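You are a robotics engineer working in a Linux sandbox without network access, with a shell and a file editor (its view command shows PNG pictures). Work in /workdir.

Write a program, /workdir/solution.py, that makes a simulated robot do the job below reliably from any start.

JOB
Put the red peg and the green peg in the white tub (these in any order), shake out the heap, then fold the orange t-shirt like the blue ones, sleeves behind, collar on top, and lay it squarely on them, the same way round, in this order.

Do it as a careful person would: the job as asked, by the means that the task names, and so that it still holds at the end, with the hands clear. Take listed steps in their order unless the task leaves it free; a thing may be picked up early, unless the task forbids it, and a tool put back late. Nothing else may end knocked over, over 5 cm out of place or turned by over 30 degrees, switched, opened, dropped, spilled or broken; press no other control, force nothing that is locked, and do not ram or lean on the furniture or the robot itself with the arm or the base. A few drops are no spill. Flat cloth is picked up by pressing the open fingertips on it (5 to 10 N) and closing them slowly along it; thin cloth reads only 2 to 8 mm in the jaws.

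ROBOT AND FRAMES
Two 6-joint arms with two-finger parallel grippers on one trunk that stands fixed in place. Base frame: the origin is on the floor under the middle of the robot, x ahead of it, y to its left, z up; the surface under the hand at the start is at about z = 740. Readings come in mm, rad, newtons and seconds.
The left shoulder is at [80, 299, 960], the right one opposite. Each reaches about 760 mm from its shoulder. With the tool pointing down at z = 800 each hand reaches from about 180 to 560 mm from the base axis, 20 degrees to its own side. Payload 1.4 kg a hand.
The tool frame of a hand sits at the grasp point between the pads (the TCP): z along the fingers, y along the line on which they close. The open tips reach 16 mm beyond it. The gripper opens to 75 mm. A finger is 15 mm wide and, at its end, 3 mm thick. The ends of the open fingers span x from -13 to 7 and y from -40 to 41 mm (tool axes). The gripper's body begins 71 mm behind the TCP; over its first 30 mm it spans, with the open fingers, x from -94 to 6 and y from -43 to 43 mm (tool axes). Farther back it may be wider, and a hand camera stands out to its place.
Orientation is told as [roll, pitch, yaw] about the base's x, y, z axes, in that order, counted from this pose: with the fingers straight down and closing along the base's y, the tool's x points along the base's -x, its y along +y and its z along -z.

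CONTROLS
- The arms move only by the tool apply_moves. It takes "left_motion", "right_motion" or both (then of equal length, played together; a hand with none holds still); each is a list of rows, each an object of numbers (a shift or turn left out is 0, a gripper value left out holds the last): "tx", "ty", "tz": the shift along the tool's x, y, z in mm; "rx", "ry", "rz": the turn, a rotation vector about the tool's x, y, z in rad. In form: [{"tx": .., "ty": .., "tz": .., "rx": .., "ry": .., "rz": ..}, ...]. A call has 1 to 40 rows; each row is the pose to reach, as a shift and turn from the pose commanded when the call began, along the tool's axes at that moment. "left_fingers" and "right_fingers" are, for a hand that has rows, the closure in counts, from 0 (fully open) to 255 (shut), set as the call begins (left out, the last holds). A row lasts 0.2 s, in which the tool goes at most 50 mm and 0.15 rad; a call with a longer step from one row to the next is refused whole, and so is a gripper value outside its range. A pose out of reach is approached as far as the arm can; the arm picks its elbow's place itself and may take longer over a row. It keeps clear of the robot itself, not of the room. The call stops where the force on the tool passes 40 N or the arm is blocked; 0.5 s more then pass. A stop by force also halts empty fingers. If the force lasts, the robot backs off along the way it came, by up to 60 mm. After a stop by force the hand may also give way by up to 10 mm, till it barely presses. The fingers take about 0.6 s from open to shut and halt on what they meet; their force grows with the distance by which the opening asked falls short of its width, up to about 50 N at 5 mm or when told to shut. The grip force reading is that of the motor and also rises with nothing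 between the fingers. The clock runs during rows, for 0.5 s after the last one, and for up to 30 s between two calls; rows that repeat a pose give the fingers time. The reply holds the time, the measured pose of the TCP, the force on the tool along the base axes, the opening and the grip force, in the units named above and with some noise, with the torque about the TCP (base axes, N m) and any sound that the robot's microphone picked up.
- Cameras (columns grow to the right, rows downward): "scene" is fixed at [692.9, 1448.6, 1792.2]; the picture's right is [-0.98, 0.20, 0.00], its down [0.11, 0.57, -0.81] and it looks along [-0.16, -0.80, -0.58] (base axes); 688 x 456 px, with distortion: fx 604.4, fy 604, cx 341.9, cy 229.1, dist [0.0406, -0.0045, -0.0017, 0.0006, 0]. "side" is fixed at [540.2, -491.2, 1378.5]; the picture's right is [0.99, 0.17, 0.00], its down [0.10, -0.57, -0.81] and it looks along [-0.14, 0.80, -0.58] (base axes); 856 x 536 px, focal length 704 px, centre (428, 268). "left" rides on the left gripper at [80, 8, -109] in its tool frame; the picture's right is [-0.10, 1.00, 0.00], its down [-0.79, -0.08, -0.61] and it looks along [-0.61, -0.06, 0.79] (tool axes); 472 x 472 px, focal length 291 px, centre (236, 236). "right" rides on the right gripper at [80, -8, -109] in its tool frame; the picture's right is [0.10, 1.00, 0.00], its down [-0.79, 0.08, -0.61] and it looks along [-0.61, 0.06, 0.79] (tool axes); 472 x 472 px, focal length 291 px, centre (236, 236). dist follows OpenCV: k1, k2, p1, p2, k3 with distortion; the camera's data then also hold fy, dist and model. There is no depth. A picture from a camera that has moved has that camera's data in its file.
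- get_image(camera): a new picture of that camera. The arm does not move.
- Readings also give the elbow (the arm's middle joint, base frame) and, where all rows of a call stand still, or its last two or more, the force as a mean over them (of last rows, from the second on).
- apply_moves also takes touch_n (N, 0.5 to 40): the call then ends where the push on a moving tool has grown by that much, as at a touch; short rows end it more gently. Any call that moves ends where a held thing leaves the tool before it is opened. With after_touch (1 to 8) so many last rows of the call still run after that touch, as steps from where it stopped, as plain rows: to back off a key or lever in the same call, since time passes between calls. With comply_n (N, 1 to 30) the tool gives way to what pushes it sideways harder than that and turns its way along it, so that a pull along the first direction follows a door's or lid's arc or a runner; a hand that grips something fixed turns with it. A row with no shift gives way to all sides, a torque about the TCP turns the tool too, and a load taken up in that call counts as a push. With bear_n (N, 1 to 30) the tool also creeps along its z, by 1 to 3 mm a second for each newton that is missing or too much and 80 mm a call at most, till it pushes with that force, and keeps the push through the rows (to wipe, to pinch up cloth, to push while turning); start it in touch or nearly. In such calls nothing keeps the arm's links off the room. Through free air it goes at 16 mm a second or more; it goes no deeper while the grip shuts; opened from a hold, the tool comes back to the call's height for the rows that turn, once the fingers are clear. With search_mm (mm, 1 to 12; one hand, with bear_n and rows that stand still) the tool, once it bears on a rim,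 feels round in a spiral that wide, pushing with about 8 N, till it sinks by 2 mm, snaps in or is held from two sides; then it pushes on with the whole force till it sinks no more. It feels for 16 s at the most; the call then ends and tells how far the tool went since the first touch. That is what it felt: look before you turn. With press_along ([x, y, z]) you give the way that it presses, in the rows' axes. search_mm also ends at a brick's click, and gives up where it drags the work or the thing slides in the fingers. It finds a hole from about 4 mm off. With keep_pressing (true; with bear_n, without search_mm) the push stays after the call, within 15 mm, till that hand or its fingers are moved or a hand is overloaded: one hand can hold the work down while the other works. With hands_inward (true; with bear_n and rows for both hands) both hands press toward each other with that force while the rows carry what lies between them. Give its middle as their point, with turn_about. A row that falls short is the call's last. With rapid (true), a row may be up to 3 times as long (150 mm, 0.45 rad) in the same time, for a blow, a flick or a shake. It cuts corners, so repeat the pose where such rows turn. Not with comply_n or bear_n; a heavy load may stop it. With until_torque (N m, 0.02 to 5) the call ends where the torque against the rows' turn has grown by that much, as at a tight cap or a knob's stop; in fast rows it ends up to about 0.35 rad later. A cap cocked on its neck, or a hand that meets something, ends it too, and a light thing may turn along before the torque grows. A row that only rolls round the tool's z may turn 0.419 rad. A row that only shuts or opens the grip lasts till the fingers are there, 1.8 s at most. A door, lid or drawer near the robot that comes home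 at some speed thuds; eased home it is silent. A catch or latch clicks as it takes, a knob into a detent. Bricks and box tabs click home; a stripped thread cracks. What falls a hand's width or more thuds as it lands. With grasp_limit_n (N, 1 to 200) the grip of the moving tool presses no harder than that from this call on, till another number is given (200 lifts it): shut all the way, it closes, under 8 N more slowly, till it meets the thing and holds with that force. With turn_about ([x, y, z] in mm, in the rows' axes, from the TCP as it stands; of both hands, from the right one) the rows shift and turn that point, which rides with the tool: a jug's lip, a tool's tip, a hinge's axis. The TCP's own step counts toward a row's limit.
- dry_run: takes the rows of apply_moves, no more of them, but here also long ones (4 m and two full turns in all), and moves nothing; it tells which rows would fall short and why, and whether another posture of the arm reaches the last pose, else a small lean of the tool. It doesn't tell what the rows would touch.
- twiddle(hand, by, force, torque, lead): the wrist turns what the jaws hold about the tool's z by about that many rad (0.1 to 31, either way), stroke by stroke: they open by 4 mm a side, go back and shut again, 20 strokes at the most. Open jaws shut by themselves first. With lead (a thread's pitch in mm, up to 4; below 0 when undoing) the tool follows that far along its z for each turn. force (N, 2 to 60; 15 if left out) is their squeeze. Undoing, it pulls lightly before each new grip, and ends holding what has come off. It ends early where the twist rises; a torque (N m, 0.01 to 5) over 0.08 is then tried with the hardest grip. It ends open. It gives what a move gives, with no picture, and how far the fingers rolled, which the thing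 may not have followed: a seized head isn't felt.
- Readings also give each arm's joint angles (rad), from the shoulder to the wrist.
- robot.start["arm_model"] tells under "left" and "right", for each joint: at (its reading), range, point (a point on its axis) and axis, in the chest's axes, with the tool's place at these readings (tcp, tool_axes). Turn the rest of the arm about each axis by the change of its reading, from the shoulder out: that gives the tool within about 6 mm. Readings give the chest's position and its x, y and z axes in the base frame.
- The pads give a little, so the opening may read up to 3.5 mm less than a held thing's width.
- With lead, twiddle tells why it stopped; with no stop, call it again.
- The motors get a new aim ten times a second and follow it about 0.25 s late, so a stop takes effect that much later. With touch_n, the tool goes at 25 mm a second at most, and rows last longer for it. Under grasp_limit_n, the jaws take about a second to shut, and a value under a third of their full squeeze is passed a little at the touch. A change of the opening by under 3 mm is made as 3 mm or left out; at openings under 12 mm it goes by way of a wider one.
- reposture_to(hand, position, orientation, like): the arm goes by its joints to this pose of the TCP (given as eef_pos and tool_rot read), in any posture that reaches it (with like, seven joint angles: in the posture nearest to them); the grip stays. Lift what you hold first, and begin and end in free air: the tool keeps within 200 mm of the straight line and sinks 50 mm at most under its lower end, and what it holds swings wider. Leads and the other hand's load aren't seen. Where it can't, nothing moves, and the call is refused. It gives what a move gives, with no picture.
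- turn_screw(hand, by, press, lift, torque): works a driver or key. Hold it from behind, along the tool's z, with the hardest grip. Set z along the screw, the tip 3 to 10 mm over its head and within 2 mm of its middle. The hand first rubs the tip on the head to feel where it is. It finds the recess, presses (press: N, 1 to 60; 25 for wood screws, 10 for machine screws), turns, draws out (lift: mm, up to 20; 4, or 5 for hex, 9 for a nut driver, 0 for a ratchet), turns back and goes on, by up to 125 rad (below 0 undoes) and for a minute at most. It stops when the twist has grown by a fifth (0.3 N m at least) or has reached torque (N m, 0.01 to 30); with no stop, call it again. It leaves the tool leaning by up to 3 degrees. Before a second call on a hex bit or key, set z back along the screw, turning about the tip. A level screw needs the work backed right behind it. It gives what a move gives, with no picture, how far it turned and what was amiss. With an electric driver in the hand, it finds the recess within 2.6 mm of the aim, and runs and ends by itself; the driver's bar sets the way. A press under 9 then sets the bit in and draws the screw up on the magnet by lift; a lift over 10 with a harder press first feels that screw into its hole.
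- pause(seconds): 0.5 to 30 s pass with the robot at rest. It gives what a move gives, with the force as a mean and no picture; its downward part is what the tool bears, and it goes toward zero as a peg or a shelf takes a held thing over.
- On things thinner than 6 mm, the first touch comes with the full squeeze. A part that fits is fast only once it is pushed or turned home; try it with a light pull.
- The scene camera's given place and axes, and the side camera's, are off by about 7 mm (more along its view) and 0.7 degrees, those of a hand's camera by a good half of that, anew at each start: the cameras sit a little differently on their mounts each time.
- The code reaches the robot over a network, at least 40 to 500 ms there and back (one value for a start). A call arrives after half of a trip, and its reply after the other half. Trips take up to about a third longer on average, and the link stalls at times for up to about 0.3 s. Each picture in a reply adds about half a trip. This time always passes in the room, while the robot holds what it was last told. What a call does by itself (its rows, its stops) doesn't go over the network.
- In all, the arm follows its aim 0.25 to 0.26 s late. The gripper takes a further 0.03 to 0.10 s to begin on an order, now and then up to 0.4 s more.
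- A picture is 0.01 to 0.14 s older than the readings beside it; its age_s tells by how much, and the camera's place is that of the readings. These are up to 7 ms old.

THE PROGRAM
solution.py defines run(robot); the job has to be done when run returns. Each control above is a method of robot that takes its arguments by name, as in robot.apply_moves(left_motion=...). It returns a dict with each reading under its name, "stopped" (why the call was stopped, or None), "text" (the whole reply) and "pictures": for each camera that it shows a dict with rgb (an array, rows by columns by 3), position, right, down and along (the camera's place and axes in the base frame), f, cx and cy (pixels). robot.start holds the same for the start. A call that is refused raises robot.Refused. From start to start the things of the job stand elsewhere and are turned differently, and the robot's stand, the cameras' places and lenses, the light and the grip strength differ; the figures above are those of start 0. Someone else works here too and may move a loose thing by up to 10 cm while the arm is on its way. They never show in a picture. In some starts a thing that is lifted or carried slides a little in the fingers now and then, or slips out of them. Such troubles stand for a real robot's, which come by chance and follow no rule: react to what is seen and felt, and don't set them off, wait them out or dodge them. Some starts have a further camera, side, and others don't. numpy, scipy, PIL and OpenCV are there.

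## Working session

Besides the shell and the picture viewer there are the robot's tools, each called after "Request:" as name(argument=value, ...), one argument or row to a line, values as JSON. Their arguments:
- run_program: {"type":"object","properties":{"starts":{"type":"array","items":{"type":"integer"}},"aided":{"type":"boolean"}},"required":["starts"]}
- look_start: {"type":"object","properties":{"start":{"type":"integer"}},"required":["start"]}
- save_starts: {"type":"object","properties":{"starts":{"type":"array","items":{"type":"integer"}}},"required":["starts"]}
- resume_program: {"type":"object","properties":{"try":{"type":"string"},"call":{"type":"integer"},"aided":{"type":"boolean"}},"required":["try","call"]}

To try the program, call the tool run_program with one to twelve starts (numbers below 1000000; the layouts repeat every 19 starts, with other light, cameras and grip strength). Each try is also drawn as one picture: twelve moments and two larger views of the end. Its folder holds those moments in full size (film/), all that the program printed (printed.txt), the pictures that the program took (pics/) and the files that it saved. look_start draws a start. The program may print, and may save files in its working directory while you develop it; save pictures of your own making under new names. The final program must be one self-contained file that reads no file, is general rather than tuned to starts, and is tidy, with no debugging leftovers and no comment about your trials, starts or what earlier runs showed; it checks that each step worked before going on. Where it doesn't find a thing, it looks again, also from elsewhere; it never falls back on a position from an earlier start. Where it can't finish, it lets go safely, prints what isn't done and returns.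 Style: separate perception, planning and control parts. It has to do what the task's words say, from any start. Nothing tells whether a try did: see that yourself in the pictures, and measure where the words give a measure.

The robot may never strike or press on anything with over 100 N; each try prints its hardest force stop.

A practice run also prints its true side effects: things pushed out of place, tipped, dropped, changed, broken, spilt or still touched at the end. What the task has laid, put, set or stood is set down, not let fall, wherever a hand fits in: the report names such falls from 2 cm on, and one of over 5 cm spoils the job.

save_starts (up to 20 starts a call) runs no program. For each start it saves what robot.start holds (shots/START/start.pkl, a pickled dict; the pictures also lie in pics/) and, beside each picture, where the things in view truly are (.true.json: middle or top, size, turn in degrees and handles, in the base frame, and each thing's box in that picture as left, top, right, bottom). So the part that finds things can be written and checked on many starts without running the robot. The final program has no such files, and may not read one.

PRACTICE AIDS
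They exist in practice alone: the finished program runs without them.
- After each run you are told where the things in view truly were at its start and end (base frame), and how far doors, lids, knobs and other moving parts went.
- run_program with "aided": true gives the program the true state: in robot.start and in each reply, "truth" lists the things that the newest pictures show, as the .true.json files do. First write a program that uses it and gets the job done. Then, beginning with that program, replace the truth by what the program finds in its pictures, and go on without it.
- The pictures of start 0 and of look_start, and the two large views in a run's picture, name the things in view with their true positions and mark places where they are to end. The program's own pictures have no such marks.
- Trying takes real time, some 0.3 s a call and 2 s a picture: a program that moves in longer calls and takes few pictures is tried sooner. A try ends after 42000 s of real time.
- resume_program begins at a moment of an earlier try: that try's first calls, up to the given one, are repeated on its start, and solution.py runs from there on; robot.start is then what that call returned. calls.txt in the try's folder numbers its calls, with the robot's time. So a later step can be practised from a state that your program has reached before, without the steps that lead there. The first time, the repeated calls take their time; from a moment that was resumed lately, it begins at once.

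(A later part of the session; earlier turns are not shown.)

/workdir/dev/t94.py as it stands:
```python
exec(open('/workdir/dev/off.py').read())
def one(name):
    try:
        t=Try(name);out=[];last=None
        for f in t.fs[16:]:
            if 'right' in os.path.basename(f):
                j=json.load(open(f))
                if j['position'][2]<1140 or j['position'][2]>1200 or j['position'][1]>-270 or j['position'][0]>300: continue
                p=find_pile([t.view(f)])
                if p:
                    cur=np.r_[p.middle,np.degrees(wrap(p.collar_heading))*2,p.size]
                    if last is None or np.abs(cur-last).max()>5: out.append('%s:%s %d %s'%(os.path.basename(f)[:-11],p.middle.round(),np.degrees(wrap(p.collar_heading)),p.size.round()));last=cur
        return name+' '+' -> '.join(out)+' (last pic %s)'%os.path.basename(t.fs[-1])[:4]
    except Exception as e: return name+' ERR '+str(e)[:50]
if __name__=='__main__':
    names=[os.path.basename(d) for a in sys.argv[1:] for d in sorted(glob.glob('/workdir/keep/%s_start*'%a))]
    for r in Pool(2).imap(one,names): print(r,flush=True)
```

Request:
run_program(
  starts=[194,201,202,203,204,205,206,207,208,209,210,211],
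)

```text
start 194: the program ran to its end; ended at 462 s after 203 calls; force stops 0; side effects: none; picture: runs/058_start194/film.png
truly, at the start (base frame, mm): red peg middle [479.0, 275.0, 748.0], turned -105.0 degrees; peg tub top [507.0, 416.0, 744.0], turned -59.0 degrees; green peg middle [548.0, 275.0, 748.0], turned -57.0 degrees; orange t-shirt middle [598.0, -9.0, 769.0], its own corners (two of the hem, then the upper outer ends) [[635.0, -25.0, 741.0], [584.0, -28.0, 741.0], [483.0, -28.0, 741.0], [639.0, 50.0, 741.0]], the middle of its top edge [576.0, -17.0, 789.0], 20% lying open; white tub middle [507.0, 416.0, 763.0], turned -59.0 degrees; folded blue t-shirt middle [464.0, -374.0, 771.0], turned -103.0 degrees
truly, at the end (base frame, mm): red peg middle [502.0, 437.0, 752.0], turned -162.0 degrees; peg tub top [507.0, 416.0, 744.0], turned -59.0 degrees; green peg middle [510.0, 403.0, 752.0], turned 15.0 degrees; orange t-shirt middle [460.0, -370.0, 794.0], its own corners (two of the hem, then the upper outer ends) [[558.0, -364.0, 789.0], [560.0, -433.0, 786.0], [495.0, -373.0, 789.0], [491.0, -399.0, 805.0]], the middle of its top edge [560.0, -404.0, 789.0], 28% lying open
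Done.

start 201: the program ran to its end; ended at 657 s after 281 calls; force stops 0; side effects: none; picture: runs/058_start201/film.png
truly, at the start (base frame, mm): red peg middle [496.0, 209.0, 748.0], turned -77.0 degrees; peg tub top [515.0, 356.0, 744.0], turned -100.0 degrees; green peg middle [584.0, 219.0, 748.0], turned -87.0 degrees; orange t-shirt middle [588.0, -59.0, 767.0], its own corners (two of the hem, then the upper outer ends) [[572.0, -28.0, 745.0], [567.0, -55.0, 741.0], [499.0, -119.0, 741.0], [684.0, -36.0, 742.0]], the middle of its top edge [600.0, -104.0, 743.0], 22% lying open; white tub middle [515.0, 356.0, 763.0], turned -100.0 degrees
truly, at the end (base frame, mm): red peg middle [511.0, 378.0, 752.0], turned 13.0 degrees; peg tub top [517.0, 357.0, 744.0], turned -99.0 degrees; green peg middle [517.0, 344.0, 752.0], turned -176.0 degrees; orange t-shirt middle [481.0, -422.0, 795.0], its own corners (two of the hem, then the upper outer ends) [[526.0, -347.0, 789.0], [581.0, -471.0, 783.0], [511.0, -381.0, 788.0], [538.0, -427.0, 801.0]], the middle of its top edge [596.0, -394.0, 783.0], 29% lying open
The folded t-shirt is off in its middle.
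Setback with the t-shirt: stopped in row 11 (right hand): the held thing left the tool; the commanded pose is now the measured one.
Done.

start 202: the program ran to its end; ended at 2765 s after 1045 calls; force stops 0; side effects: none; picture: runs/058_start202/film.png
truly, at the start (base frame, mm): red peg middle [469.0, 265.0, 748.0], turned -109.0 degrees; peg tub top [533.0, 414.0, 744.0], turned -75.0 degrees; green peg middle [571.0, 254.0, 748.0], turned -70.0 degrees; orange t-shirt middle [582.0, -11.0, 767.0], its own corners (two of the hem, then the upper outer ends) [[598.0, -42.0, 745.0], [603.0, -15.0, 741.0], [671.0, 49.0, 741.0], [486.0, -34.0, 742.0]], the middle of its top edge [570.0, 34.0, 743.0], 22% lying open; white tub middle [533.0, 414.0, 763.0], turned -75.0 degrees
truly, at the end (base frame, mm): red peg middle [533.0, 435.0, 752.0], turned -167.0 degrees; peg tub top [534.0, 411.0, 744.0], turned -75.0 degrees; green peg middle [542.0, 401.0, 752.0], turned -166.0 degrees; orange t-shirt middle [475.0, -394.0, 794.0], its own corners (two of the hem, then the upper outer ends) [[569.0, -336.0, 783.0], [537.0, -468.0, 786.0], [539.0, -382.0, 797.0], [515.0, -411.0, 791.0]], the middle of its top edge [586.0, -403.0, 786.0], 30% lying open
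The folded t-shirt is off in its corners.
The folded t-shirt is off in its corners.
The folded t-shirt is off in its middle.
The folded t-shirt is off in its hump.
The folded t-shirt is off in its middle.
Done.

start 203: the program ran to its end; ended at 1152 s after 404 calls; force stops 0; side effects: none; picture: runs/058_start203/film.png
truly, at the start (base frame, mm): red peg middle [514.0, 254.0, 748.0], turned -90.0 degrees; peg tub top [515.0, 442.0, 744.0], turned -87.0 degrees; green peg middle [571.0, 282.0, 748.0], turned -76.0 degrees; orange t-shirt middle [572.0, -1.0, 770.0], its own corners (two of the hem, then the upper outer ends) [[580.0, -72.0, 742.0], [574.0, -17.0, 741.0], [674.0, 35.0, 741.0], [497.0, -61.0, 741.0]], the middle of its top edge [599.0, 84.0, 745.0], 20% lying open; white tub middle [515.0, 442.0, 763.0], turned -87.0 degrees
truly, at the end (base frame, mm): red peg middle [507.0, 465.0, 752.0], turned 22.0 degrees; peg tub top [516.0, 447.0, 744.0], turned -85.0 degrees; green peg middle [517.0, 437.0, 752.0], turned -161.0 degrees; orange t-shirt middle [482.0, -408.0, 794.0], its own corners (two of the hem, then the upper outer ends) [[556.0, -340.0, 790.0], [562.0, -443.0, 789.0], [536.0, -341.0, 798.0], [551.0, -427.0, 800.0]], the middle of its top edge [589.0, -357.0, 774.0], 29% lying open
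The folded t-shirt is off in its corners.
Setback with the t-shirt: stopped in row 8 (right hand): the held thing left the tool; the commanded pose is now the measured one.
The folded t-shirt is off in its middle.
The folded t-shirt is off in its edges.
Setback with the t-shirt: the cloth is not between the fingers.
Setback with the t-shirt: stopped in row 10 (right hand): the held thing left the tool; the commanded pose is now the measured one.
Done.

start 204: the program ran to its end; ended at 297 s after 138 calls; force stops 0; side effects: none; picture: runs/058_start204/film.png
truly, at the start (base frame, mm): red peg middle [498.0, 325.0, 748.0], turned -91.0 degrees; peg tub top [505.0, 463.0, 744.0], turned -82.0 degrees; green peg middle [554.0, 306.0, 748.0], turned -99.0 degrees; orange t-shirt middle [598.0, 31.0, 770.0], its own corners (two of the hem, then the upper outer ends) [[590.0, 102.0, 742.0], [596.0, 47.0, 741.0], [496.0, -5.0, 741.0], [673.0, 91.0, 741.0]], the middle of its top edge [571.0, -54.0, 745.0], 20% lying open; white tub middle [505.0, 463.0, 763.0], turned -82.0 degrees; checked towel middle [737.0, 351.0, 765.0], its own corners [[777.0, 442.0, 741.0], [727.0, 342.0, 741.0], [696.0, 249.0, 741.0], [822.0, 378.0, 741.0]], 23% lying open
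truly, at the end (base frame, mm): red peg middle [501.0, 486.0, 752.0], turned -151.0 degrees; peg tub top [508.0, 465.0, 744.0], turned -81.0 degrees; green peg middle [511.0, 456.0, 752.0], turned 20.0 degrees; orange t-shirt middle [482.0, -340.0, 793.0], its own corners (two of the hem, then the upper outer ends) [[568.0, -307.0, 784.0], [551.0, -414.0, 789.0], [554.0, -322.0, 799.0], [531.0, -368.0, 788.0]], the middle of its top edge [592.0, -335.0, 778.0], 30% lying open
Done.

start 205: the program ran to its end; ended at 520 s after 210 calls; force stops 0; side effects: none; picture: runs/058_start205/film.png
truly, at the start (base frame, mm): red peg middle [508.0, 320.0, 748.0], turned -87.0 degrees; peg tub top [486.0, 467.0, 744.0], turned -117.0 degrees; green peg middle [576.0, 317.0, 748.0], turned -100.0 degrees; orange t-shirt middle [598.0, 41.0, 769.0], its own corners (two of the hem, then the upper outer ends) [[635.0, 25.0, 741.0], [584.0, 22.0, 741.0], [483.0, 22.0, 741.0], [639.0, 100.0, 741.0]], the middle of its top edge [576.0, 33.0, 789.0], 20% lying open; white tub middle [486.0, 467.0, 763.0], turned -117.0 degrees; folded blue t-shirt middle [462.0, -321.0, 771.0], turned -105.0 degrees; folded blue t-shirt middle [469.0, -332.0, 750.0], turned -107.0 degrees
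truly, at the end (base frame, mm): red peg middle [474.0, 487.0, 752.0], turned 27.0 degrees; peg tub top [488.0, 470.0, 744.0], turned -114.0 degrees; green peg middle [492.0, 458.0, 752.0], turned 26.0 degrees; orange t-shirt middle [466.0, -330.0, 795.0], its own corners (two of the hem, then the upper outer ends) [[556.0, -327.0, 788.0], [500.0, -368.0, 783.0], [556.0, -329.0, 793.0], [490.0, -394.0, 788.0]], the middle of its top edge [574.0, -355.0, 777.0], 28% lying open
The folded t-shirt is off in its size.
Done.

start 206: the program ran to its end; ended at 847 s after 333 calls; force stops 0; side effects: none; picture: runs/058_start206/film.png
truly, at the start (base frame, mm): red peg middle [471.0, 288.0, 748.0], turned -51.0 degrees; peg tub top [497.0, 441.0, 744.0], turned -87.0 degrees; green peg middle [549.0, 259.0, 748.0], turned -97.0 degrees; orange t-shirt middle [588.0, -9.0, 767.0], its own corners (two of the hem, then the upper outer ends) [[572.0, 22.0, 745.0], [567.0, -5.0, 741.0], [499.0, -69.0, 741.0], [684.0, 14.0, 742.0]], the middle of its top edge [600.0, -54.0, 743.0], 22% lying open; white tub middle [497.0, 441.0, 763.0], turned -87.0 degrees; folded blue t-shirt middle [464.0, -368.0, 771.0], turned -96.0 degrees
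truly, at the end (base frame, mm): red peg middle [487.0, 459.0, 752.0], turned 27.0 degrees; peg tub top [500.0, 442.0, 744.0], turned -89.0 degrees; green peg middle [502.0, 429.0, 752.0], turned 17.0 degrees; orange t-shirt middle [465.0, -375.0, 795.0], its own corners (two of the hem, then the upper outer ends) [[554.0, -345.0, 789.0], [529.0, -469.0, 783.0], [516.0, -362.0, 792.0], [506.0, -433.0, 798.0]], the middle of its top edge [571.0, -396.0, 783.0], 26% lying open
The folded t-shirt is off in its corners.
The folded t-shirt is off in its middle.
Done.

start 207: the program ran to its end; ended at 288 s after 123 calls; force stops 1, the hardest at 40 N; side effects: none; picture: runs/058_start207/film.png
truly, at the start (base frame, mm): red peg middle [485.0, 289.0, 748.0], turned -94.0 degrees; peg tub top [541.0, 414.0, 744.0], turned -93.0 degrees; green peg middle [537.0, 273.0, 748.0], turned -102.0 degrees; orange t-shirt middle [588.0, -9.0, 767.0], its own corners (two of the hem, then the upper outer ends) [[572.0, 22.0, 745.0], [567.0, -5.0, 741.0], [499.0, -69.0, 741.0], [684.0, 14.0, 742.0]], the middle of its top edge [600.0, -54.0, 743.0], 22% lying open; white tub middle [541.0, 414.0, 763.0], turned -93.0 degrees; folded blue t-shirt middle [460.0, -374.0, 771.0], turned -90.0 degrees; folded blue t-shirt middle [470.0, -382.0, 750.0], turned -92.0 degrees
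truly, at the end (base frame, mm): red peg middle [528.0, 433.0, 752.0], turned -158.0 degrees; peg tub top [535.0, 413.0, 744.0], turned -93.0 degrees; green peg middle [535.0, 399.0, 752.0], turned -171.0 degrees; orange t-shirt middle [456.0, -366.0, 793.0], its own corners (two of the hem, then the upper outer ends) [[546.0, -329.0, 787.0], [524.0, -427.0, 791.0], [502.0, -334.0, 791.0], [529.0, -401.0, 797.0]], the middle of its top edge [564.0, -348.0, 783.0], 28% lying open
Setback with the pegs: stopped in row 7 (left hand): the force on the tool passed its limit at 40 N (the readings are from after the stop); the commanded pose is now the measured one.
Done.

start 208: the program ran to its end; ended at 450 s after 186 calls; force stops 0; side effects: none; picture: runs/058_start208/film.png
truly, at the start (base frame, mm): red peg middle [488.0, 308.0, 748.0], turned -76.0 degrees; peg tub top [492.0, 474.0, 744.0], turned -82.0 degrees; green peg middle [565.0, 319.0, 748.0], turned -105.0 degrees; orange t-shirt middle [582.0, 39.0, 767.0], its own corners (two of the hem, then the upper outer ends) [[598.0, 8.0, 745.0], [603.0, 35.0, 741.0], [671.0, 99.0, 741.0], [486.0, 16.0, 742.0]], the middle of its top edge [570.0, 84.0, 743.0], 22% lying open; white tub middle [492.0, 474.0, 763.0], turned -82.0 degrees; folded blue t-shirt middle [460.0, -350.0, 771.0], turned -111.0 degrees
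truly, at the end (base frame, mm): red peg middle [484.0, 494.0, 752.0], turned 27.0 degrees; peg tub top [497.0, 474.0, 744.0], turned -83.0 degrees; green peg middle [500.0, 462.0, 752.0], turned 22.0 degrees; orange t-shirt middle [461.0, -351.0, 795.0], its own corners (two of the hem, then the upper outer ends) [[558.0, -361.0, 791.0], [520.0, -407.0, 793.0], [533.0, -326.0, 799.0], [515.0, -364.0, 790.0]], the middle of its top edge [572.0, -386.0, 780.0], 28% lying open
The folded t-shirt is off in its middle.
Done.

start 209: the program ran to its end; ended at 1183 s after 417 calls; force stops 0; side effects: none; picture: runs/058_start209/film.png
truly, at the start (base frame, mm): red peg middle [489.0, 261.0, 748.0], turned -97.0 degrees; peg tub top [537.0, 406.0, 744.0], turned -81.0 degrees; green peg middle [546.0, 273.0, 748.0], turned -96.0 degrees; orange t-shirt middle [582.0, -11.0, 767.0], its own corners (two of the hem, then the upper outer ends) [[598.0, -42.0, 745.0], [603.0, -15.0, 741.0], [671.0, 49.0, 741.0], [486.0, -34.0, 742.0]], the middle of its top edge [570.0, 34.0, 743.0], 22% lying open; white tub middle [537.0, 406.0, 763.0], turned -81.0 degrees
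truly, at the end (base frame, mm): red peg middle [531.0, 418.0, 752.0], turned -166.0 degrees; peg tub top [537.0, 407.0, 744.0], turned -81.0 degrees; green peg middle [542.0, 398.0, 752.0], turned 18.0 degrees; orange t-shirt middle [510.0, -390.0, 794.0], its own corners (two of the hem, then the upper outer ends) [[562.0, -317.0, 788.0], [604.0, -415.0, 789.0], [545.0, -340.0, 787.0], [589.0, -415.0, 800.0]], the middle of its top edge [618.0, -342.0, 782.0], 29% lying open
The folded t-shirt is off in its corners.
The folded t-shirt is off in its corners.
The folded t-shirt is off in its middle.
Done.

start 210: the program ran to its end; ended at 857 s after 332 calls; force stops 0; side effects: none; picture: runs/058_start210/film.png
truly, at the start (base frame, mm): red peg middle [465.0, 284.0, 748.0], turned -111.0 degrees; peg tub top [515.0, 426.0, 744.0], turned -75.0 degrees; green peg middle [572.0, 292.0, 748.0], turned -123.0 degrees; orange t-shirt middle [598.0, -9.0, 769.0], its own corners (two of the hem, then the upper outer ends) [[635.0, -25.0, 741.0], [584.0, -28.0, 741.0], [483.0, -28.0, 741.0], [639.0, 50.0, 741.0]], the middle of its top edge [576.0, -17.0, 789.0], 20% lying open; white tub middle [515.0, 426.0, 763.0], turned -75.0 degrees
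truly, at the end (base frame, mm): red peg middle [512.0, 448.0, 752.0], turned -162.0 degrees; peg tub top [516.0, 428.0, 744.0], turned -74.0 degrees; green peg middle [522.0, 417.0, 752.0], turned -167.0 degrees; orange t-shirt middle [497.0, -381.0, 794.0], its own corners (two of the hem, then the upper outer ends) [[572.0, -416.0, 787.0], [543.0, -457.0, 785.0], [563.0, -351.0, 797.0], [520.0, -394.0, 787.0]], the middle of its top edge [609.0, -430.0, 783.0], 28% lying open
The folded t-shirt is off in its middle.
Setback with the t-shirt: the cloth is not between the fingers.
The folded t-shirt is off in its corners.
Done.

start 211: the program ran to its end; ended at 760 s after 313 calls; force stops 0; side effects: none; picture: runs/058_start211/film.png
truly, at the start (base frame, mm): red peg middle [479.0, 268.0, 748.0], turned -103.0 degrees; peg tub top [539.0, 408.0, 744.0], turned -84.0 degrees; green peg middle [537.0, 265.0, 748.0], turned -89.0 degrees; orange t-shirt middle [572.0, -11.0, 769.0], its own corners (two of the hem, then the upper outer ends) [[535.0, 5.0, 741.0], [586.0, 8.0, 741.0], [687.0, 8.0, 741.0], [531.0, -70.0, 741.0]], the middle of its top edge [594.0, -3.0, 789.0], 20% lying open; white tub middle [539.0, 408.0, 763.0], turned -84.0 degrees
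truly, at the end (base frame, mm): red peg middle [538.0, 432.0, 752.0], turned -168.0 degrees; peg tub top [538.0, 409.0, 744.0], turned -84.0 degrees; green peg middle [535.0, 396.0, 752.0], turned -169.0 degrees; orange t-shirt middle [461.0, -401.0, 794.0], its own corners (two of the hem, then the upper outer ends) [[513.0, -332.0, 788.0], [569.0, -414.0, 788.0], [483.0, -371.0, 787.0], [533.0, -424.0, 800.0]], the middle of its top edge [562.0, -340.0, 783.0], 28% lying open
The folded t-shirt is off in its size.
Done.
```

```bash
cd /workdir && cat dev/keep.sh && ls runs | tail -15 && dev/keep.sh 058; cmp solution.py dev/solution_058.py && echo same58; df -h . | tail -1
```

```text
#!/bin/sh
cd /workdir; for d in runs/$1_start*; do n=$(basename $d); mkdir -p keep/$n; cp $d/pics/*.png keep/$n/; done; du -sh keep
055_start192
056_start192
057_start192
058_start194
058_start201
058_start202
058_start203
058_start204
058_start205
058_start206
058_start207
058_start208
058_start209
058_start210
058_start211
3.1G	keep
same58
/dev/vda        252G   14G   69G  17% /
```

```bash
cd /workdir && cat dev/v21.py && time python3 dev/v21.py 058
```

```text
# clean build: rebuild the calibration from the pictures, then measure every inspected packet
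import sys,glob,json,os
from multiprocessing import Pool
exec(''.join(open(f).read() for f in sorted(glob.glob('/workdir/src/*.py'))))
def one(d):
    models={h:ArmModel(h) for h in HANDS}
    fs=[f for f in sorted(glob.glob(d+'/pics/*.json'),key=lambda f:(int(os.path.basename(f).split('_')[0]),f)) if f.endswith(('_left.json','_right.json'))]
    def view(f,opening=None):
        h=f.split('_')[-1][:-5];p=json.load(open(f));p['rgb']=cv2.imread(f.replace('/runs/','/keep/').replace('/pics/','/')[:-4]+'png')[...,::-1]
        v=View(h,p);ax=v.axes.T@CAMERA_AXES[h];v=models[h].view(p,inverse(h,v.position-ax@CAMERA_PLACE[h],ax))
        if opening is not None: v.hidden=models[h].hidden_at(opening)
        return v
    Calibration(models,[view(f) for f in fs[:16]]).run()
    J=[json.load(open(f)) for f in fs]
    across=[i for i,j in enumerate(J) if j['along'][2]>-0.35 and 'left' in os.path.basename(fs[i])]
    out=[];ims=[]
    for i in across:
        pile=next(p for p in (find_pile([view(fs[k])]) for k in range(i-3,15,-1) if 'right' in os.path.basename(fs[k]) and 'right' in os.path.basename(fs[k-1])) if p)
        V=[view(fs[i+1],0),view(fs[i+2],75)];c=Cloth(V,z=PILE_Z+11);fl=packet_flaws(c,pile);fl['hump']=(packet_top(view(fs[i]),pile)-PILE_Z-30)/20
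        lo,hi=np.percentile(pile.local(c.outline),[1,99],axis=0)
        out.append('%s pile %s %d | sides %4.0f %4.0f collar %4.0f fold %4.0f | '%(d[-3:],pile.middle.round(),np.degrees(wrap(pile.collar_heading)),-lo[0]-pile.size[0]/2,hi[0]-pile.size[0]/2,-lo[1]-pile.size[1]/2,hi[1]-pile.size[1]/2)+' '.join('%s%.2f'%(k[0],v) for k,v in fl.items()))
        R=150;u=np.arange(-R,R,1.0);pts=pile.place(np.dstack(np.meshgrid(u,u)));P=np.dstack([pts,np.full(pts.shape[:2],793)])
        im=V[1].sample(V[1].rgb,P);m=V[1].sample(V[1].hidden,P)>0.1;im[m]=V[0].sample(V[0].rgb,P)[m];im=im[...,::-1].astype(np.uint8).copy()
        cv2.rectangle(im,(int(R-94.5),int(R-114.5)),(int(R+94.5),int(R+114.5)),(0,255,0),1);cv2.putText(im,'%s.%d'%(d.split('start')[-1],len(ims)),(4,18),0,.55,(255,255,255),2);ims.append(im)
    return out,ims
if __name__=='__main__':
    res=Pool(4).map(one,sorted(glob.glob('/workdir/runs/%s_start*'%sys.argv[1])))
    res=[r for r in res if r[0]]
    for out,_ in res: print('\n'.join(out),'*')
    ims=[i for _,l in res for i in (l if sys.argv[2:] else l[-1:])];C=6 if sys.argv[2:] else 4
    while len(ims)%C: ims.append(ims[0]*0)
    cv2.imwrite('/workdir/view/a.png',np.vstack([np.hstack(ims[i:i+C]) for i in range(0,len(ims),C)]))
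194 pile [ 466. -378.] -14 | sides    6    6 collar   -8 fold   -3 | e0.31 s0.48 o0.25 c0.64 m0.43 f0.42 h-0.09 *
201 pile [ 493. -431.] 15 | sides  -15   12 collar   -5 fold   15 | e0.62 s0.43 o0.34 c0.71 m1.29 f0.39 h0.83
201 pile [ 493. -431.] 16 | sides   -6   16 collar    1 fold    8 | e0.64 s0.39 o0.25 c0.61 m0.57 f0.36 h0.37 *
202 pile [ 480. -400.] -7 | sides   -1    7 collar   -7 fold    9 | e0.38 s0.24 o0.32 c1.16 m0.57 f0.44 h0.48
202 pile [ 479. -400.] -7 | sides  -14   20 collar   -9 fold   18 | e0.81 s0.34 o0.50 c1.05 m0.14 f0.68 h0.69
202 pile [ 479. -400.] -7 | sides    1    8 collar    2 fold    3 | e0.32 s0.38 o0.32 c0.70 m1.29 f0.38 h0.49
202 pile [ 479. -400.] -6 | sides  -11    7 collar   -1 fold    1 | e0.43 s0.16 o0.42 c0.72 m0.14 f0.38 h0.92
202 pile [ 480. -400.] -6 | sides   -2   -2 collar    0 fold    1 | e0.09 s0.15 o0.24 c0.50 m1.14 f0.37 h0.50
202 pile [ 480. -400.] -7 | sides   -2   15 collar    5 fold    1 | e0.60 s0.52 o0.32 c0.64 m0.43 f0.36 h0.44 *
203 pile [ 482. -402.] 18 | sides   13    8 collar    4 fold    3 | e0.50 s0.83 o0.66 c0.98 m0.36 f0.36 h0.41
203 pile [ 481. -402.] 18 | sides   11    1 collar    5 fold   14 | e0.56 s0.77 o0.42 c0.77 m0.86 f0.37 h0.41
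203 pile [ 482. -402.] 18 | sides   25  -11 collar   -9 fold    1 | e0.99 s0.55 o0.56 c0.87 m0.07 f0.39 h0.69
203 pile [ 482. -402.] 18 | sides    4    1 collar   11 fold   -0 | e0.44 s0.43 o0.44 c0.70 m0.64 f0.40 h0.53 *
204 pile [ 477. -343.] -1 | sides    1    8 collar    1 fold   -6 | e0.34 s0.39 o0.27 c0.50 m0.29 f0.38 h0.33 *
205 pile [ 461. -326.] -17 | sides    7  -12 collar   18 fold    6 | e0.74 s0.99 o0.53 c0.79 m0.14 f0.60 h0.92
205 pile [ 460. -326.] -16 | sides    4   -9 collar   11 fold   -5 | e0.44 s0.26 o0.72 c0.89 m0.57 f0.38 h0.65 *
206 pile [ 467. -370.] -6 | sides   12   -9 collar    6 fold   -8 | e0.47 s0.10 o0.33 c1.00 m0.50 f0.38 h0.39
206 pile [ 467. -370.] -7 | sides    9   -3 collar    3 fold   -4 | e0.38 s0.26 o0.66 c0.71 m1.14 f0.41 h0.32
206 pile [ 467. -370.] -7 | sides    9  -11 collar   -1 fold   -6 | e0.42 s0.31 o0.20 c0.50 m0.43 f0.39 h0.27 *
207 pile [ 457. -375.] 0 | sides   -1   19 collar   -2 fold   -2 | e0.76 s0.72 o0.38 c0.77 m0.50 f0.39 h0.42 *
208 pile [ 460. -355.] -22 | sides    2   -9 collar    7 fold   -7 | e0.35 s0.26 o0.19 c0.43 m1.07 f0.40 h0.24
208 pile [ 459. -355.] -20 | sides   -8   -1 collar    5 fold   -4 | e0.34 s0.36 o0.26 c0.37 m0.21 f0.41 h0.31 *
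209 pile [ 511. -383.] 27 | sides    8   15 collar    9 fold   -3 | e0.60 s0.91 o0.29 c1.24 m0.21 f0.41 h0.20
209 pile [ 510. -384.] 27 | sides    3   14 collar    1 fold   10 | e0.57 s0.69 o0.26 c0.83 m0.43 f0.37 h0.45
209 pile [ 510. -384.] 27 | sides    4    2 collar    6 fold   -1 | e0.23 s0.27 o0.20 c0.63 m0.86 f0.36 h0.33
209 pile [ 510. -384.] 26 | sides   10  -12 collar    4 fold    3 | e0.46 s0.28 o0.43 c0.63 m0.29 f0.39 h0.23 *
210 pile [ 499. -395.] -24 | sides  -17   19 collar   -6 fold   15 | e0.76 s0.35 o0.20 c0.84 m1.00 f0.50 h0.63
210 pile [ 500. -395.] -24 | sides   -9   14 collar   -3 fold    7 | e0.57 s0.22 o0.65 c1.02 m0.93 f0.36 h0.63
210 pile [ 500. -395.] -24 | sides  -15    6 collar    7 fold    2 | e0.59 s0.34 o0.25 c0.59 m0.00 f0.36 h0.46 *
211 pile [ 464. -394.] 30 | sides   15   10 collar    9 fold   -7 | e0.62 s1.00 o0.49 c0.73 m0.43 f0.37 h0.31
211 pile [ 464. -394.] 30 | sides   -1   -1 collar    4 fold    1 | e0.16 s0.19 o0.31 c0.54 m0.14 f0.38 h0.37 *
real	1m2.982s
user	1m52.628s
sys	0m3.829s
```

View /workdir/view/a.png

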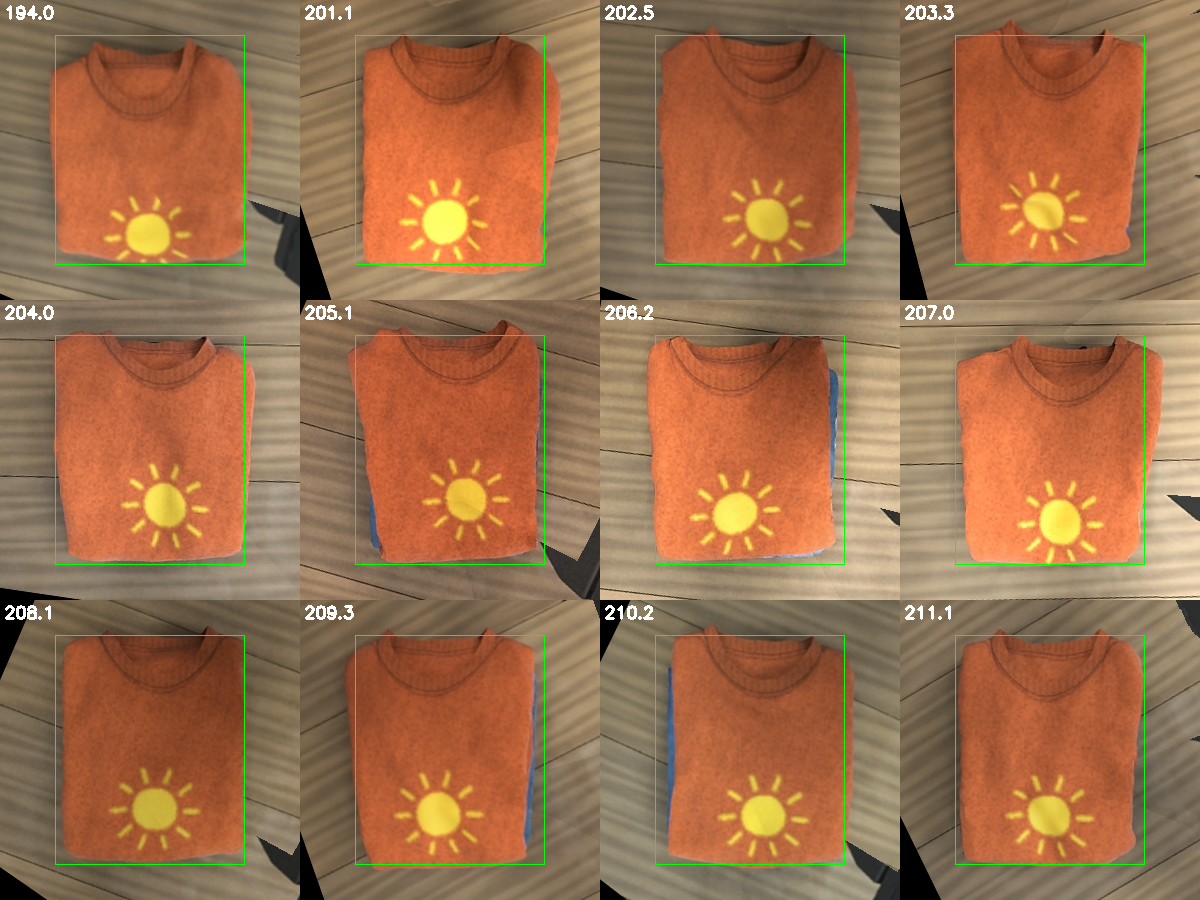

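```bash
cd /workdir && TAG=r58 python3 dev/t94.py 058 2>&1 | tail -40; echo; head -40 runs/058_start207/calls.txt | cut -c1-220; ls runs/058_start207 runs/058_start207/film
```

```text
058_start194 061:[ 466. -378.] -13 [189. 230.] (last pic 240_)
058_start201 063:[ 493. -431.] 16 [187. 228.] (last pic 326_)
058_start202 067:[ 480. -400.] -7 [188. 229.] (last pic 1116)
058_start203 064:[ 482. -403.] 18 [187. 228.] (last pic 458_)
058_start204 061:[ 477. -343.] -1 [189. 232.] (last pic 168_)
058_start205 063:[ 460. -327.] -16 [193. 230.] (last pic 249_)
058_start206 062:[ 467. -370.] -7 [189. 231.] (last pic 384_)
058_start207 076:[ 457. -375.] 0 [188. 230.] (last pic 153_)
058_start208 064:[ 460. -355.] -21 [192. 229.] (last pic 223_)
058_start209 067:[ 510. -383.] 26 [188. 230.] (last pic 472_)
058_start210 064:[ 498. -394.] -24 [191. 230.] (last pic 380_)
058_start211 064:[ 464. -394.] 29 [187. 228.] (last pic 359_)

1 2.0 s apply_moves
2 3.1 s reposture_to
3 4.3 s reposture_to
4 4.7 s get_image
5 5.3 s get_image
6 7.4 s apply_moves
7 7.9 s get_image
8 8.6 s get_image
9 10.5 s apply_moves
10 11.0 s get_image
11 11.7 s get_image
12 13.8 s apply_moves
13 14.4 s get_image
14 15.0 s get_image
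15 17.2 s apply_moves
16 17.7 s get_image
17 18.4 s get_image
18 20.4 s apply_moves
19 20.8 s get_image
20 21.5 s get_image
21 24.1 s apply_moves
22 24.5 s get_image
23 25.3 s get_image
24 37.8 s apply_moves
25 38.3 s get_image
26 41.1 s apply_moves
27 41.6 s get_image
28 43.7 s apply_moves
29 47.3 s apply_moves
30 48.6 s apply_moves
31 50.8 s apply_moves
32 51.2 s get_image
33 53.9 s apply_moves
34 55.0 s apply_moves
35 56.4 s apply_moves
36 58.1 s apply_moves
37 59.7 s apply_moves
38 60.2 s get_image
39 62.6 s apply_moves
40 63.1 s get_image
runs/058_start207:
calls.txt
film
film.png
pics
printed.txt
solution.py

runs/058_start207/film:
00_0s.png
01_17s.png
02_44s.png
03_63s.png
04_83s.png
05_103s.png
06_118s.png
07_140s.png
08_171s.png
09_203s.png
10_251s.png
11_288s.png
```

```bash
cd /workdir && cat src/s_job.py
```

```text
# ---------------------------------------------------------------- control: looking around, and the pegs
OVERVIEW = vec(0.8, -0.44, 1.48, 1.4, 1.9, -1.9)
OVERHEAD = vec(0.14, 0.68, 1.08, 1.31, 2.04, -1.41)
CALIBRATION_POSTURES = np.array([[0.35, 0.24, 1.44, 1.46, 1.57, 0.0], [0.54, -0.02, 2.19, 0.57, 1.72, 0.34],
                                 [0.23, 0.02, 1.25, 1.48, 1.28, 0.46], [0.39, 0.06, 1.17, 1.44, 1.47, -0.19],
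                                 [0.4, 0.39, 1.28, 1.47, 1.57, -1.17], [0.55, -0.1, 1.37, 1.42, 1.75, -0.71],
                                 OVERVIEW])
OPEN = {hand: FULL_OPENING for hand in HANDS}


class Lookout:
    """Moves the hand cameras to where they see."""

    def __init__(self, rig):
        self.rig, self.first_views = rig, []

    def calibrate(self):
        rig, views = self.rig, self.first_views
        views += [rig.models[hand].view(rig.robot.start["pictures"][hand], rig.joints(hand)) for hand in HANDS]
        for postures_seen in (CALIBRATION_POSTURES, CALIBRATION_POSTURES - vec(0.15, 0, 0, 0, 0, 0)):
            for q in postures_seen:
                rig.travel({hand: [q] for hand in HANDS}, OPEN)
                views += [rig.look(hand) for hand in HANDS]
            if Calibration(rig.models, views).run() > 0.8:
                break

    def overview(self, openings=None):
        self.rig.travel({hand: [OVERVIEW] for hand in HANDS}, openings)
        return [self.rig.look(hand) for hand in HANDS]

    def look_at(self, hand, place, distance):
        offset = CAMERA_PLACE[hand] + distance * vec(-0.29, 0, 0.957) - TIP
        goal = Goal(over(place, 0), natural_jaw(hand, place), 1.5, offset=offset)
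        self.rig.travel(self.rig.plan({hand: [goal]}))
        return self.rig.look(hand)

    def look_down(self, hand, place):
        """Pictures from straight above a place, with the fingers shut and open so that they hide nothing in both."""
        rig = self.rig
        shift = place - rig.models[hand].camera_pose(OVERHEAD)[0][:2]
        rig.travel({hand: rig.moved(hand, OVERHEAD, vec(*shift, 0))}, {hand: 0}, rest=4)
        shut = rig.look(hand)
        rig.grip({hand: FULL_OPENING})
        opened = rig.look(hand)
        rig.travel({hand: [OVERVIEW]})
        return shut, opened

    def look_across(self, hand, place, z):
        """A picture of a place from beside it, with the camera under the hand at the level z."""
        rig, way = self.rig, unit(vec(0.3, -SIDE[hand]))
        goal = Goal((*place - 350 * way, z), heading_of(way) + np.pi / 2, 0.2, lean=1.18,
                    offset=CAMERA_PLACE[hand] - TIP)
        rig.travel(rig.plan({hand: [goal]}), {hand: FULL_OPENING}, rest=3)
        view = rig.look(hand)
        rig.travel({hand: [OVERVIEW]})
        return view

    def search(self, finder, what, hand, distance, hint=None):
        """Looks from one place after another until a finder's thing shows, and shows again from straight above.

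        Returns the thing and that last view."""
        def guesses():
            if hint is not None:
                yield hint
            for views in (lambda: self.first_views, lambda: self.overview(), lambda: [self.rig.look("scene")]):
                found = finder(views())
                if found is not None:
                    yield found.middle
            yield from (vec(x, y * SIDE[hand]) for x in (480, 380) for y in (380, 240, 480, 100))

        for place in guesses():
            for _ in range(2):
                view = self.look_at(hand, place, distance)
                found = finder([view])
                if found is None or np.linalg.norm(found.middle - place) < 70:
                    break
                place = found.middle
            if found is not None:
                return found, view
        raise Trouble(f"the {what} was not found")


class PegWork:
    """Sets the pegs down side by side in the tub."""

    HAND = "left"
    HOVER_Z, GRASP_Z = TABLE_Z + 85, TABLE_Z + 4
    OPENING, SLOT = 42.0, 14.0

    def __init__(self, rig, lookout):
        self.rig, self.lookout = rig, lookout
        self.tub, self.carrying = None, False

    def stow(self, colours):
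        """Goes on until all the pegs are seen in the tub."""
        trouble = Trouble("a peg does not stay in the tub")
        for _ in range(10):
            try:
                if self.advance(colours):
                    return
            except Trouble as mishap:
                print(f"Setback with the pegs: {mishap}.")
                trouble = mishap
                self.recover()
        raise trouble

    def advance(self, colours):
        """Looks into the tub and fetches a peg that is missing there. Returns whether none was."""
        tub, view = self.lookout.search(find_tub, "tub", self.HAND, 330, self.tub)
        self.tub = tub.middle
        self.rig.things["tub"] = (self.tub, TUB_RADIUS + 20)
        seen = {colour: self.locate(colour, view) for colour in colours}
        inside = {colour: peg for colour, peg in seen.items()
                  if peg and np.linalg.norm(peg.middle - self.tub) < TUB_RADIUS - 8}
        missing = [colour for colour in colours if colour not in inside]
        if missing and not self.carrying:
            self.pick(missing[0], seen[missing[0]])
        if missing:
            self.place(next(iter(inside.values()), None))
        return not missing

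    def locate(self, colour, view):
        """A peg as a view shows it or else, unless it may be the one in the hand, as a search finds it."""
        finder = functools.partial(find_peg, colour=colour)
        peg = finder([view])
        return peg if peg or self.carrying else self.lookout.search(finder, f"{colour} peg", self.HAND, 330)[0]

    def holds(self):
        return 6 < self.rig.width(self.HAND) < 32

    def recover(self):
        """Takes the hand up; it keeps a peg that it still carries."""
        rig, hand = self.rig, self.HAND
        self.carrying = self.carrying and self.holds()
        with contextlib.suppress(Trouble):
            rise = rig.shifted({hand: max(self.HOVER_Z - rig.tip(hand)[2], 5) * UP})
            rig.play(rig.path().through(rise, GENTLE))
            rig.settle()
            if not self.carrying:
                rig.grip({hand: self.OPENING}, grasp_limit_n=200)

    def descent(self, place, z, jaw):
        """The postures over a place and down at it."""
        return self.rig.plan({self.HAND: [Goal((*place, level), jaw, 0.6, sway=0.17) for level in (self.HOVER_Z, z)]})

    def pick(self, colour, peg):
        rig, hand = self.rig, self.HAND
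        for _ in range(4):
            steps = self.descent(peg.middle, self.GRASP_Z, peg.heading + np.pi / 2)
            rig.travel(steps, {hand: self.OPENING})
            before, peg = peg, find_peg([rig.look(hand)], colour)
            if peg is None:
                raise Trouble(f"the {colour} peg is no longer there")
            if np.linalg.norm(peg.middle - before.middle) < 8 and abs(np.sin(peg.heading - before.heading)) < 0.2:
                break
        down = rig.path().bent(hand, steps[hand][1:], vec(*peg.middle, self.GRASP_Z))
        rig.play(rig.path().through({hand: down}, GENTLE))
        self.level_with(self.GRASP_Z)
        rig.grip({hand: 0}, rows=5, grasp_limit_n=20)
        self.carrying = self.holds()
        if not self.carrying:
            rig.grip({hand: self.OPENING})
            raise Trouble(f"the {colour} peg was missed")
        rig.play(rig.path().through(rig.shifted({hand: 80 * UP}), STEADY))

    def place(self, neighbour):
        rig, hand = self.rig, self.HAND
        jaw = natural_jaw(hand, self.tub)
        if neighbour is not None:
            jaw = neighbour.heading + np.pi / 2
            jaw += np.pi * (toward(jaw) @ (neighbour.middle - self.tub) > 0)
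        self.tub = self.lookout.search(find_tub, "tub", hand, 300, self.tub)[0].middle
        slot = self.tub + self.SLOT * toward(jaw)
        rest = self.GRASP_Z + TUB_FLOOR
        steps = self.descent(slot, rest, jaw)
        rig.play(rig.path().travel(steps, STEADY).wait(1).through(part_of(steps, 1), GENTLE))
        if not self.holds():
            raise Trouble("the peg has left the fingers")
        self.level_with(rest)
        self.carrying = False
        rig.grip({hand: rig.width(hand) + 12}, grasp_limit_n=200)
        rig.play(rig.path().through(part_of(steps, 0, 1), GENTLE))

    def level_with(self, z):
        """Makes up for the soft joints where they have left the fingertips too high."""
        high = self.rig.tip(self.HAND)[2] - z
        if high > 2:
            self.rig.play(self.rig.path().through(self.rig.shifted({self.HAND: -min(high, 7) * UP}), GENTLE))
```

```bash
cd /workdir && sed -n 24,70p runs/058_start207/calls.txt | tr '\n' ';'; echo; ls runs/058_start207/pics | grep png | sed -n 18,45p | tr '\n' ' '; cat dev/t92.py; python3 dev/t92.py 058_start207 36 76
```

```text
24 37.8 s apply_moves;25 38.3 s get_image;26 41.1 s apply_moves;27 41.6 s get_image;28 43.7 s apply_moves;29 47.3 s apply_moves;30 48.6 s apply_moves;31 50.8 s apply_moves;32 51.2 s get_image;33 53.9 s apply_moves;34 55.0 s apply_moves;35 56.4 s apply_moves;36 58.1 s apply_moves;37 59.7 s apply_moves;38 60.2 s get_image;39 62.6 s apply_moves;40 63.1 s get_image;41 65.2 s apply_moves;42 66.3 s apply_moves;43 70.2 s apply_moves;44 71.5 s apply_moves;45 73.4 s apply_moves;46 74.0 s get_image;47 76.9 s apply_moves;48 78.5 s apply_moves;49 79.6 s reposture_to;50 81.2 s apply_moves;51 81.6 s get_image;52 83.5 s apply_moves;53 83.9 s get_image;54 86.5 s apply_moves;55 87.7 s apply_moves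;56 89.3 s apply_moves;57 91.1 s apply_moves;58 92.7 s apply_moves;59 93.1 s get_image;60 94.7 s apply_moves;61 98.8 s apply_moves;62 99.4 s get_image;63 103.0 s apply_moves;64 103.5 s get_image;65 104.2 s get_image;66 107.9 s apply_moves;67 110.0 s apply_moves;68 117.6 s apply_moves;69 118.0 s get_image;70 123.1 s apply_moves;
027_right.png 030_left.png 032_left.png 039_left.png 046_left.png 049_left.png 056_left.png 062_left.png 065_left.png 072_left.png 076_right.png 079_left.png 080_right.png 086_left.png 096_left.png 097_right.png 106_left.png 107_right.png 110_right.png 112_left.png 114_right.png 117_right.png 127_right.png 129_left.png 130_right.png 147_left.png 150_right.png 153_right.png import sys,glob,os,cv2,numpy as np
name=sys.argv[1];a,b=int(sys.argv[2]),int(sys.argv[3])
fs=sorted(glob.glob('/workdir/keep/%s/*.png'%name),key=lambda f:int(os.path.basename(f).split('_')[0]))
fs=[f for f in fs if a<=int(os.path.basename(f).split('_')[0])<=b and (len(sys.argv)<5 or sys.argv[4] in os.path.basename(f))]
ims=[]
for f in fs:
    im=cv2.resize(cv2.imread(f),(400,400));cv2.putText(im,os.path.basename(f)[:-4],(4,18),0,.6,(255,255,255),2);ims.append(im)
C=4
while len(ims)%C: ims.append(ims[0]*0)
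cv2.imwrite('/workdir/view/a.png',np.vstack([np.hstack(ims[i:i+C]) for i in range(0,len(ims),C)]))
```

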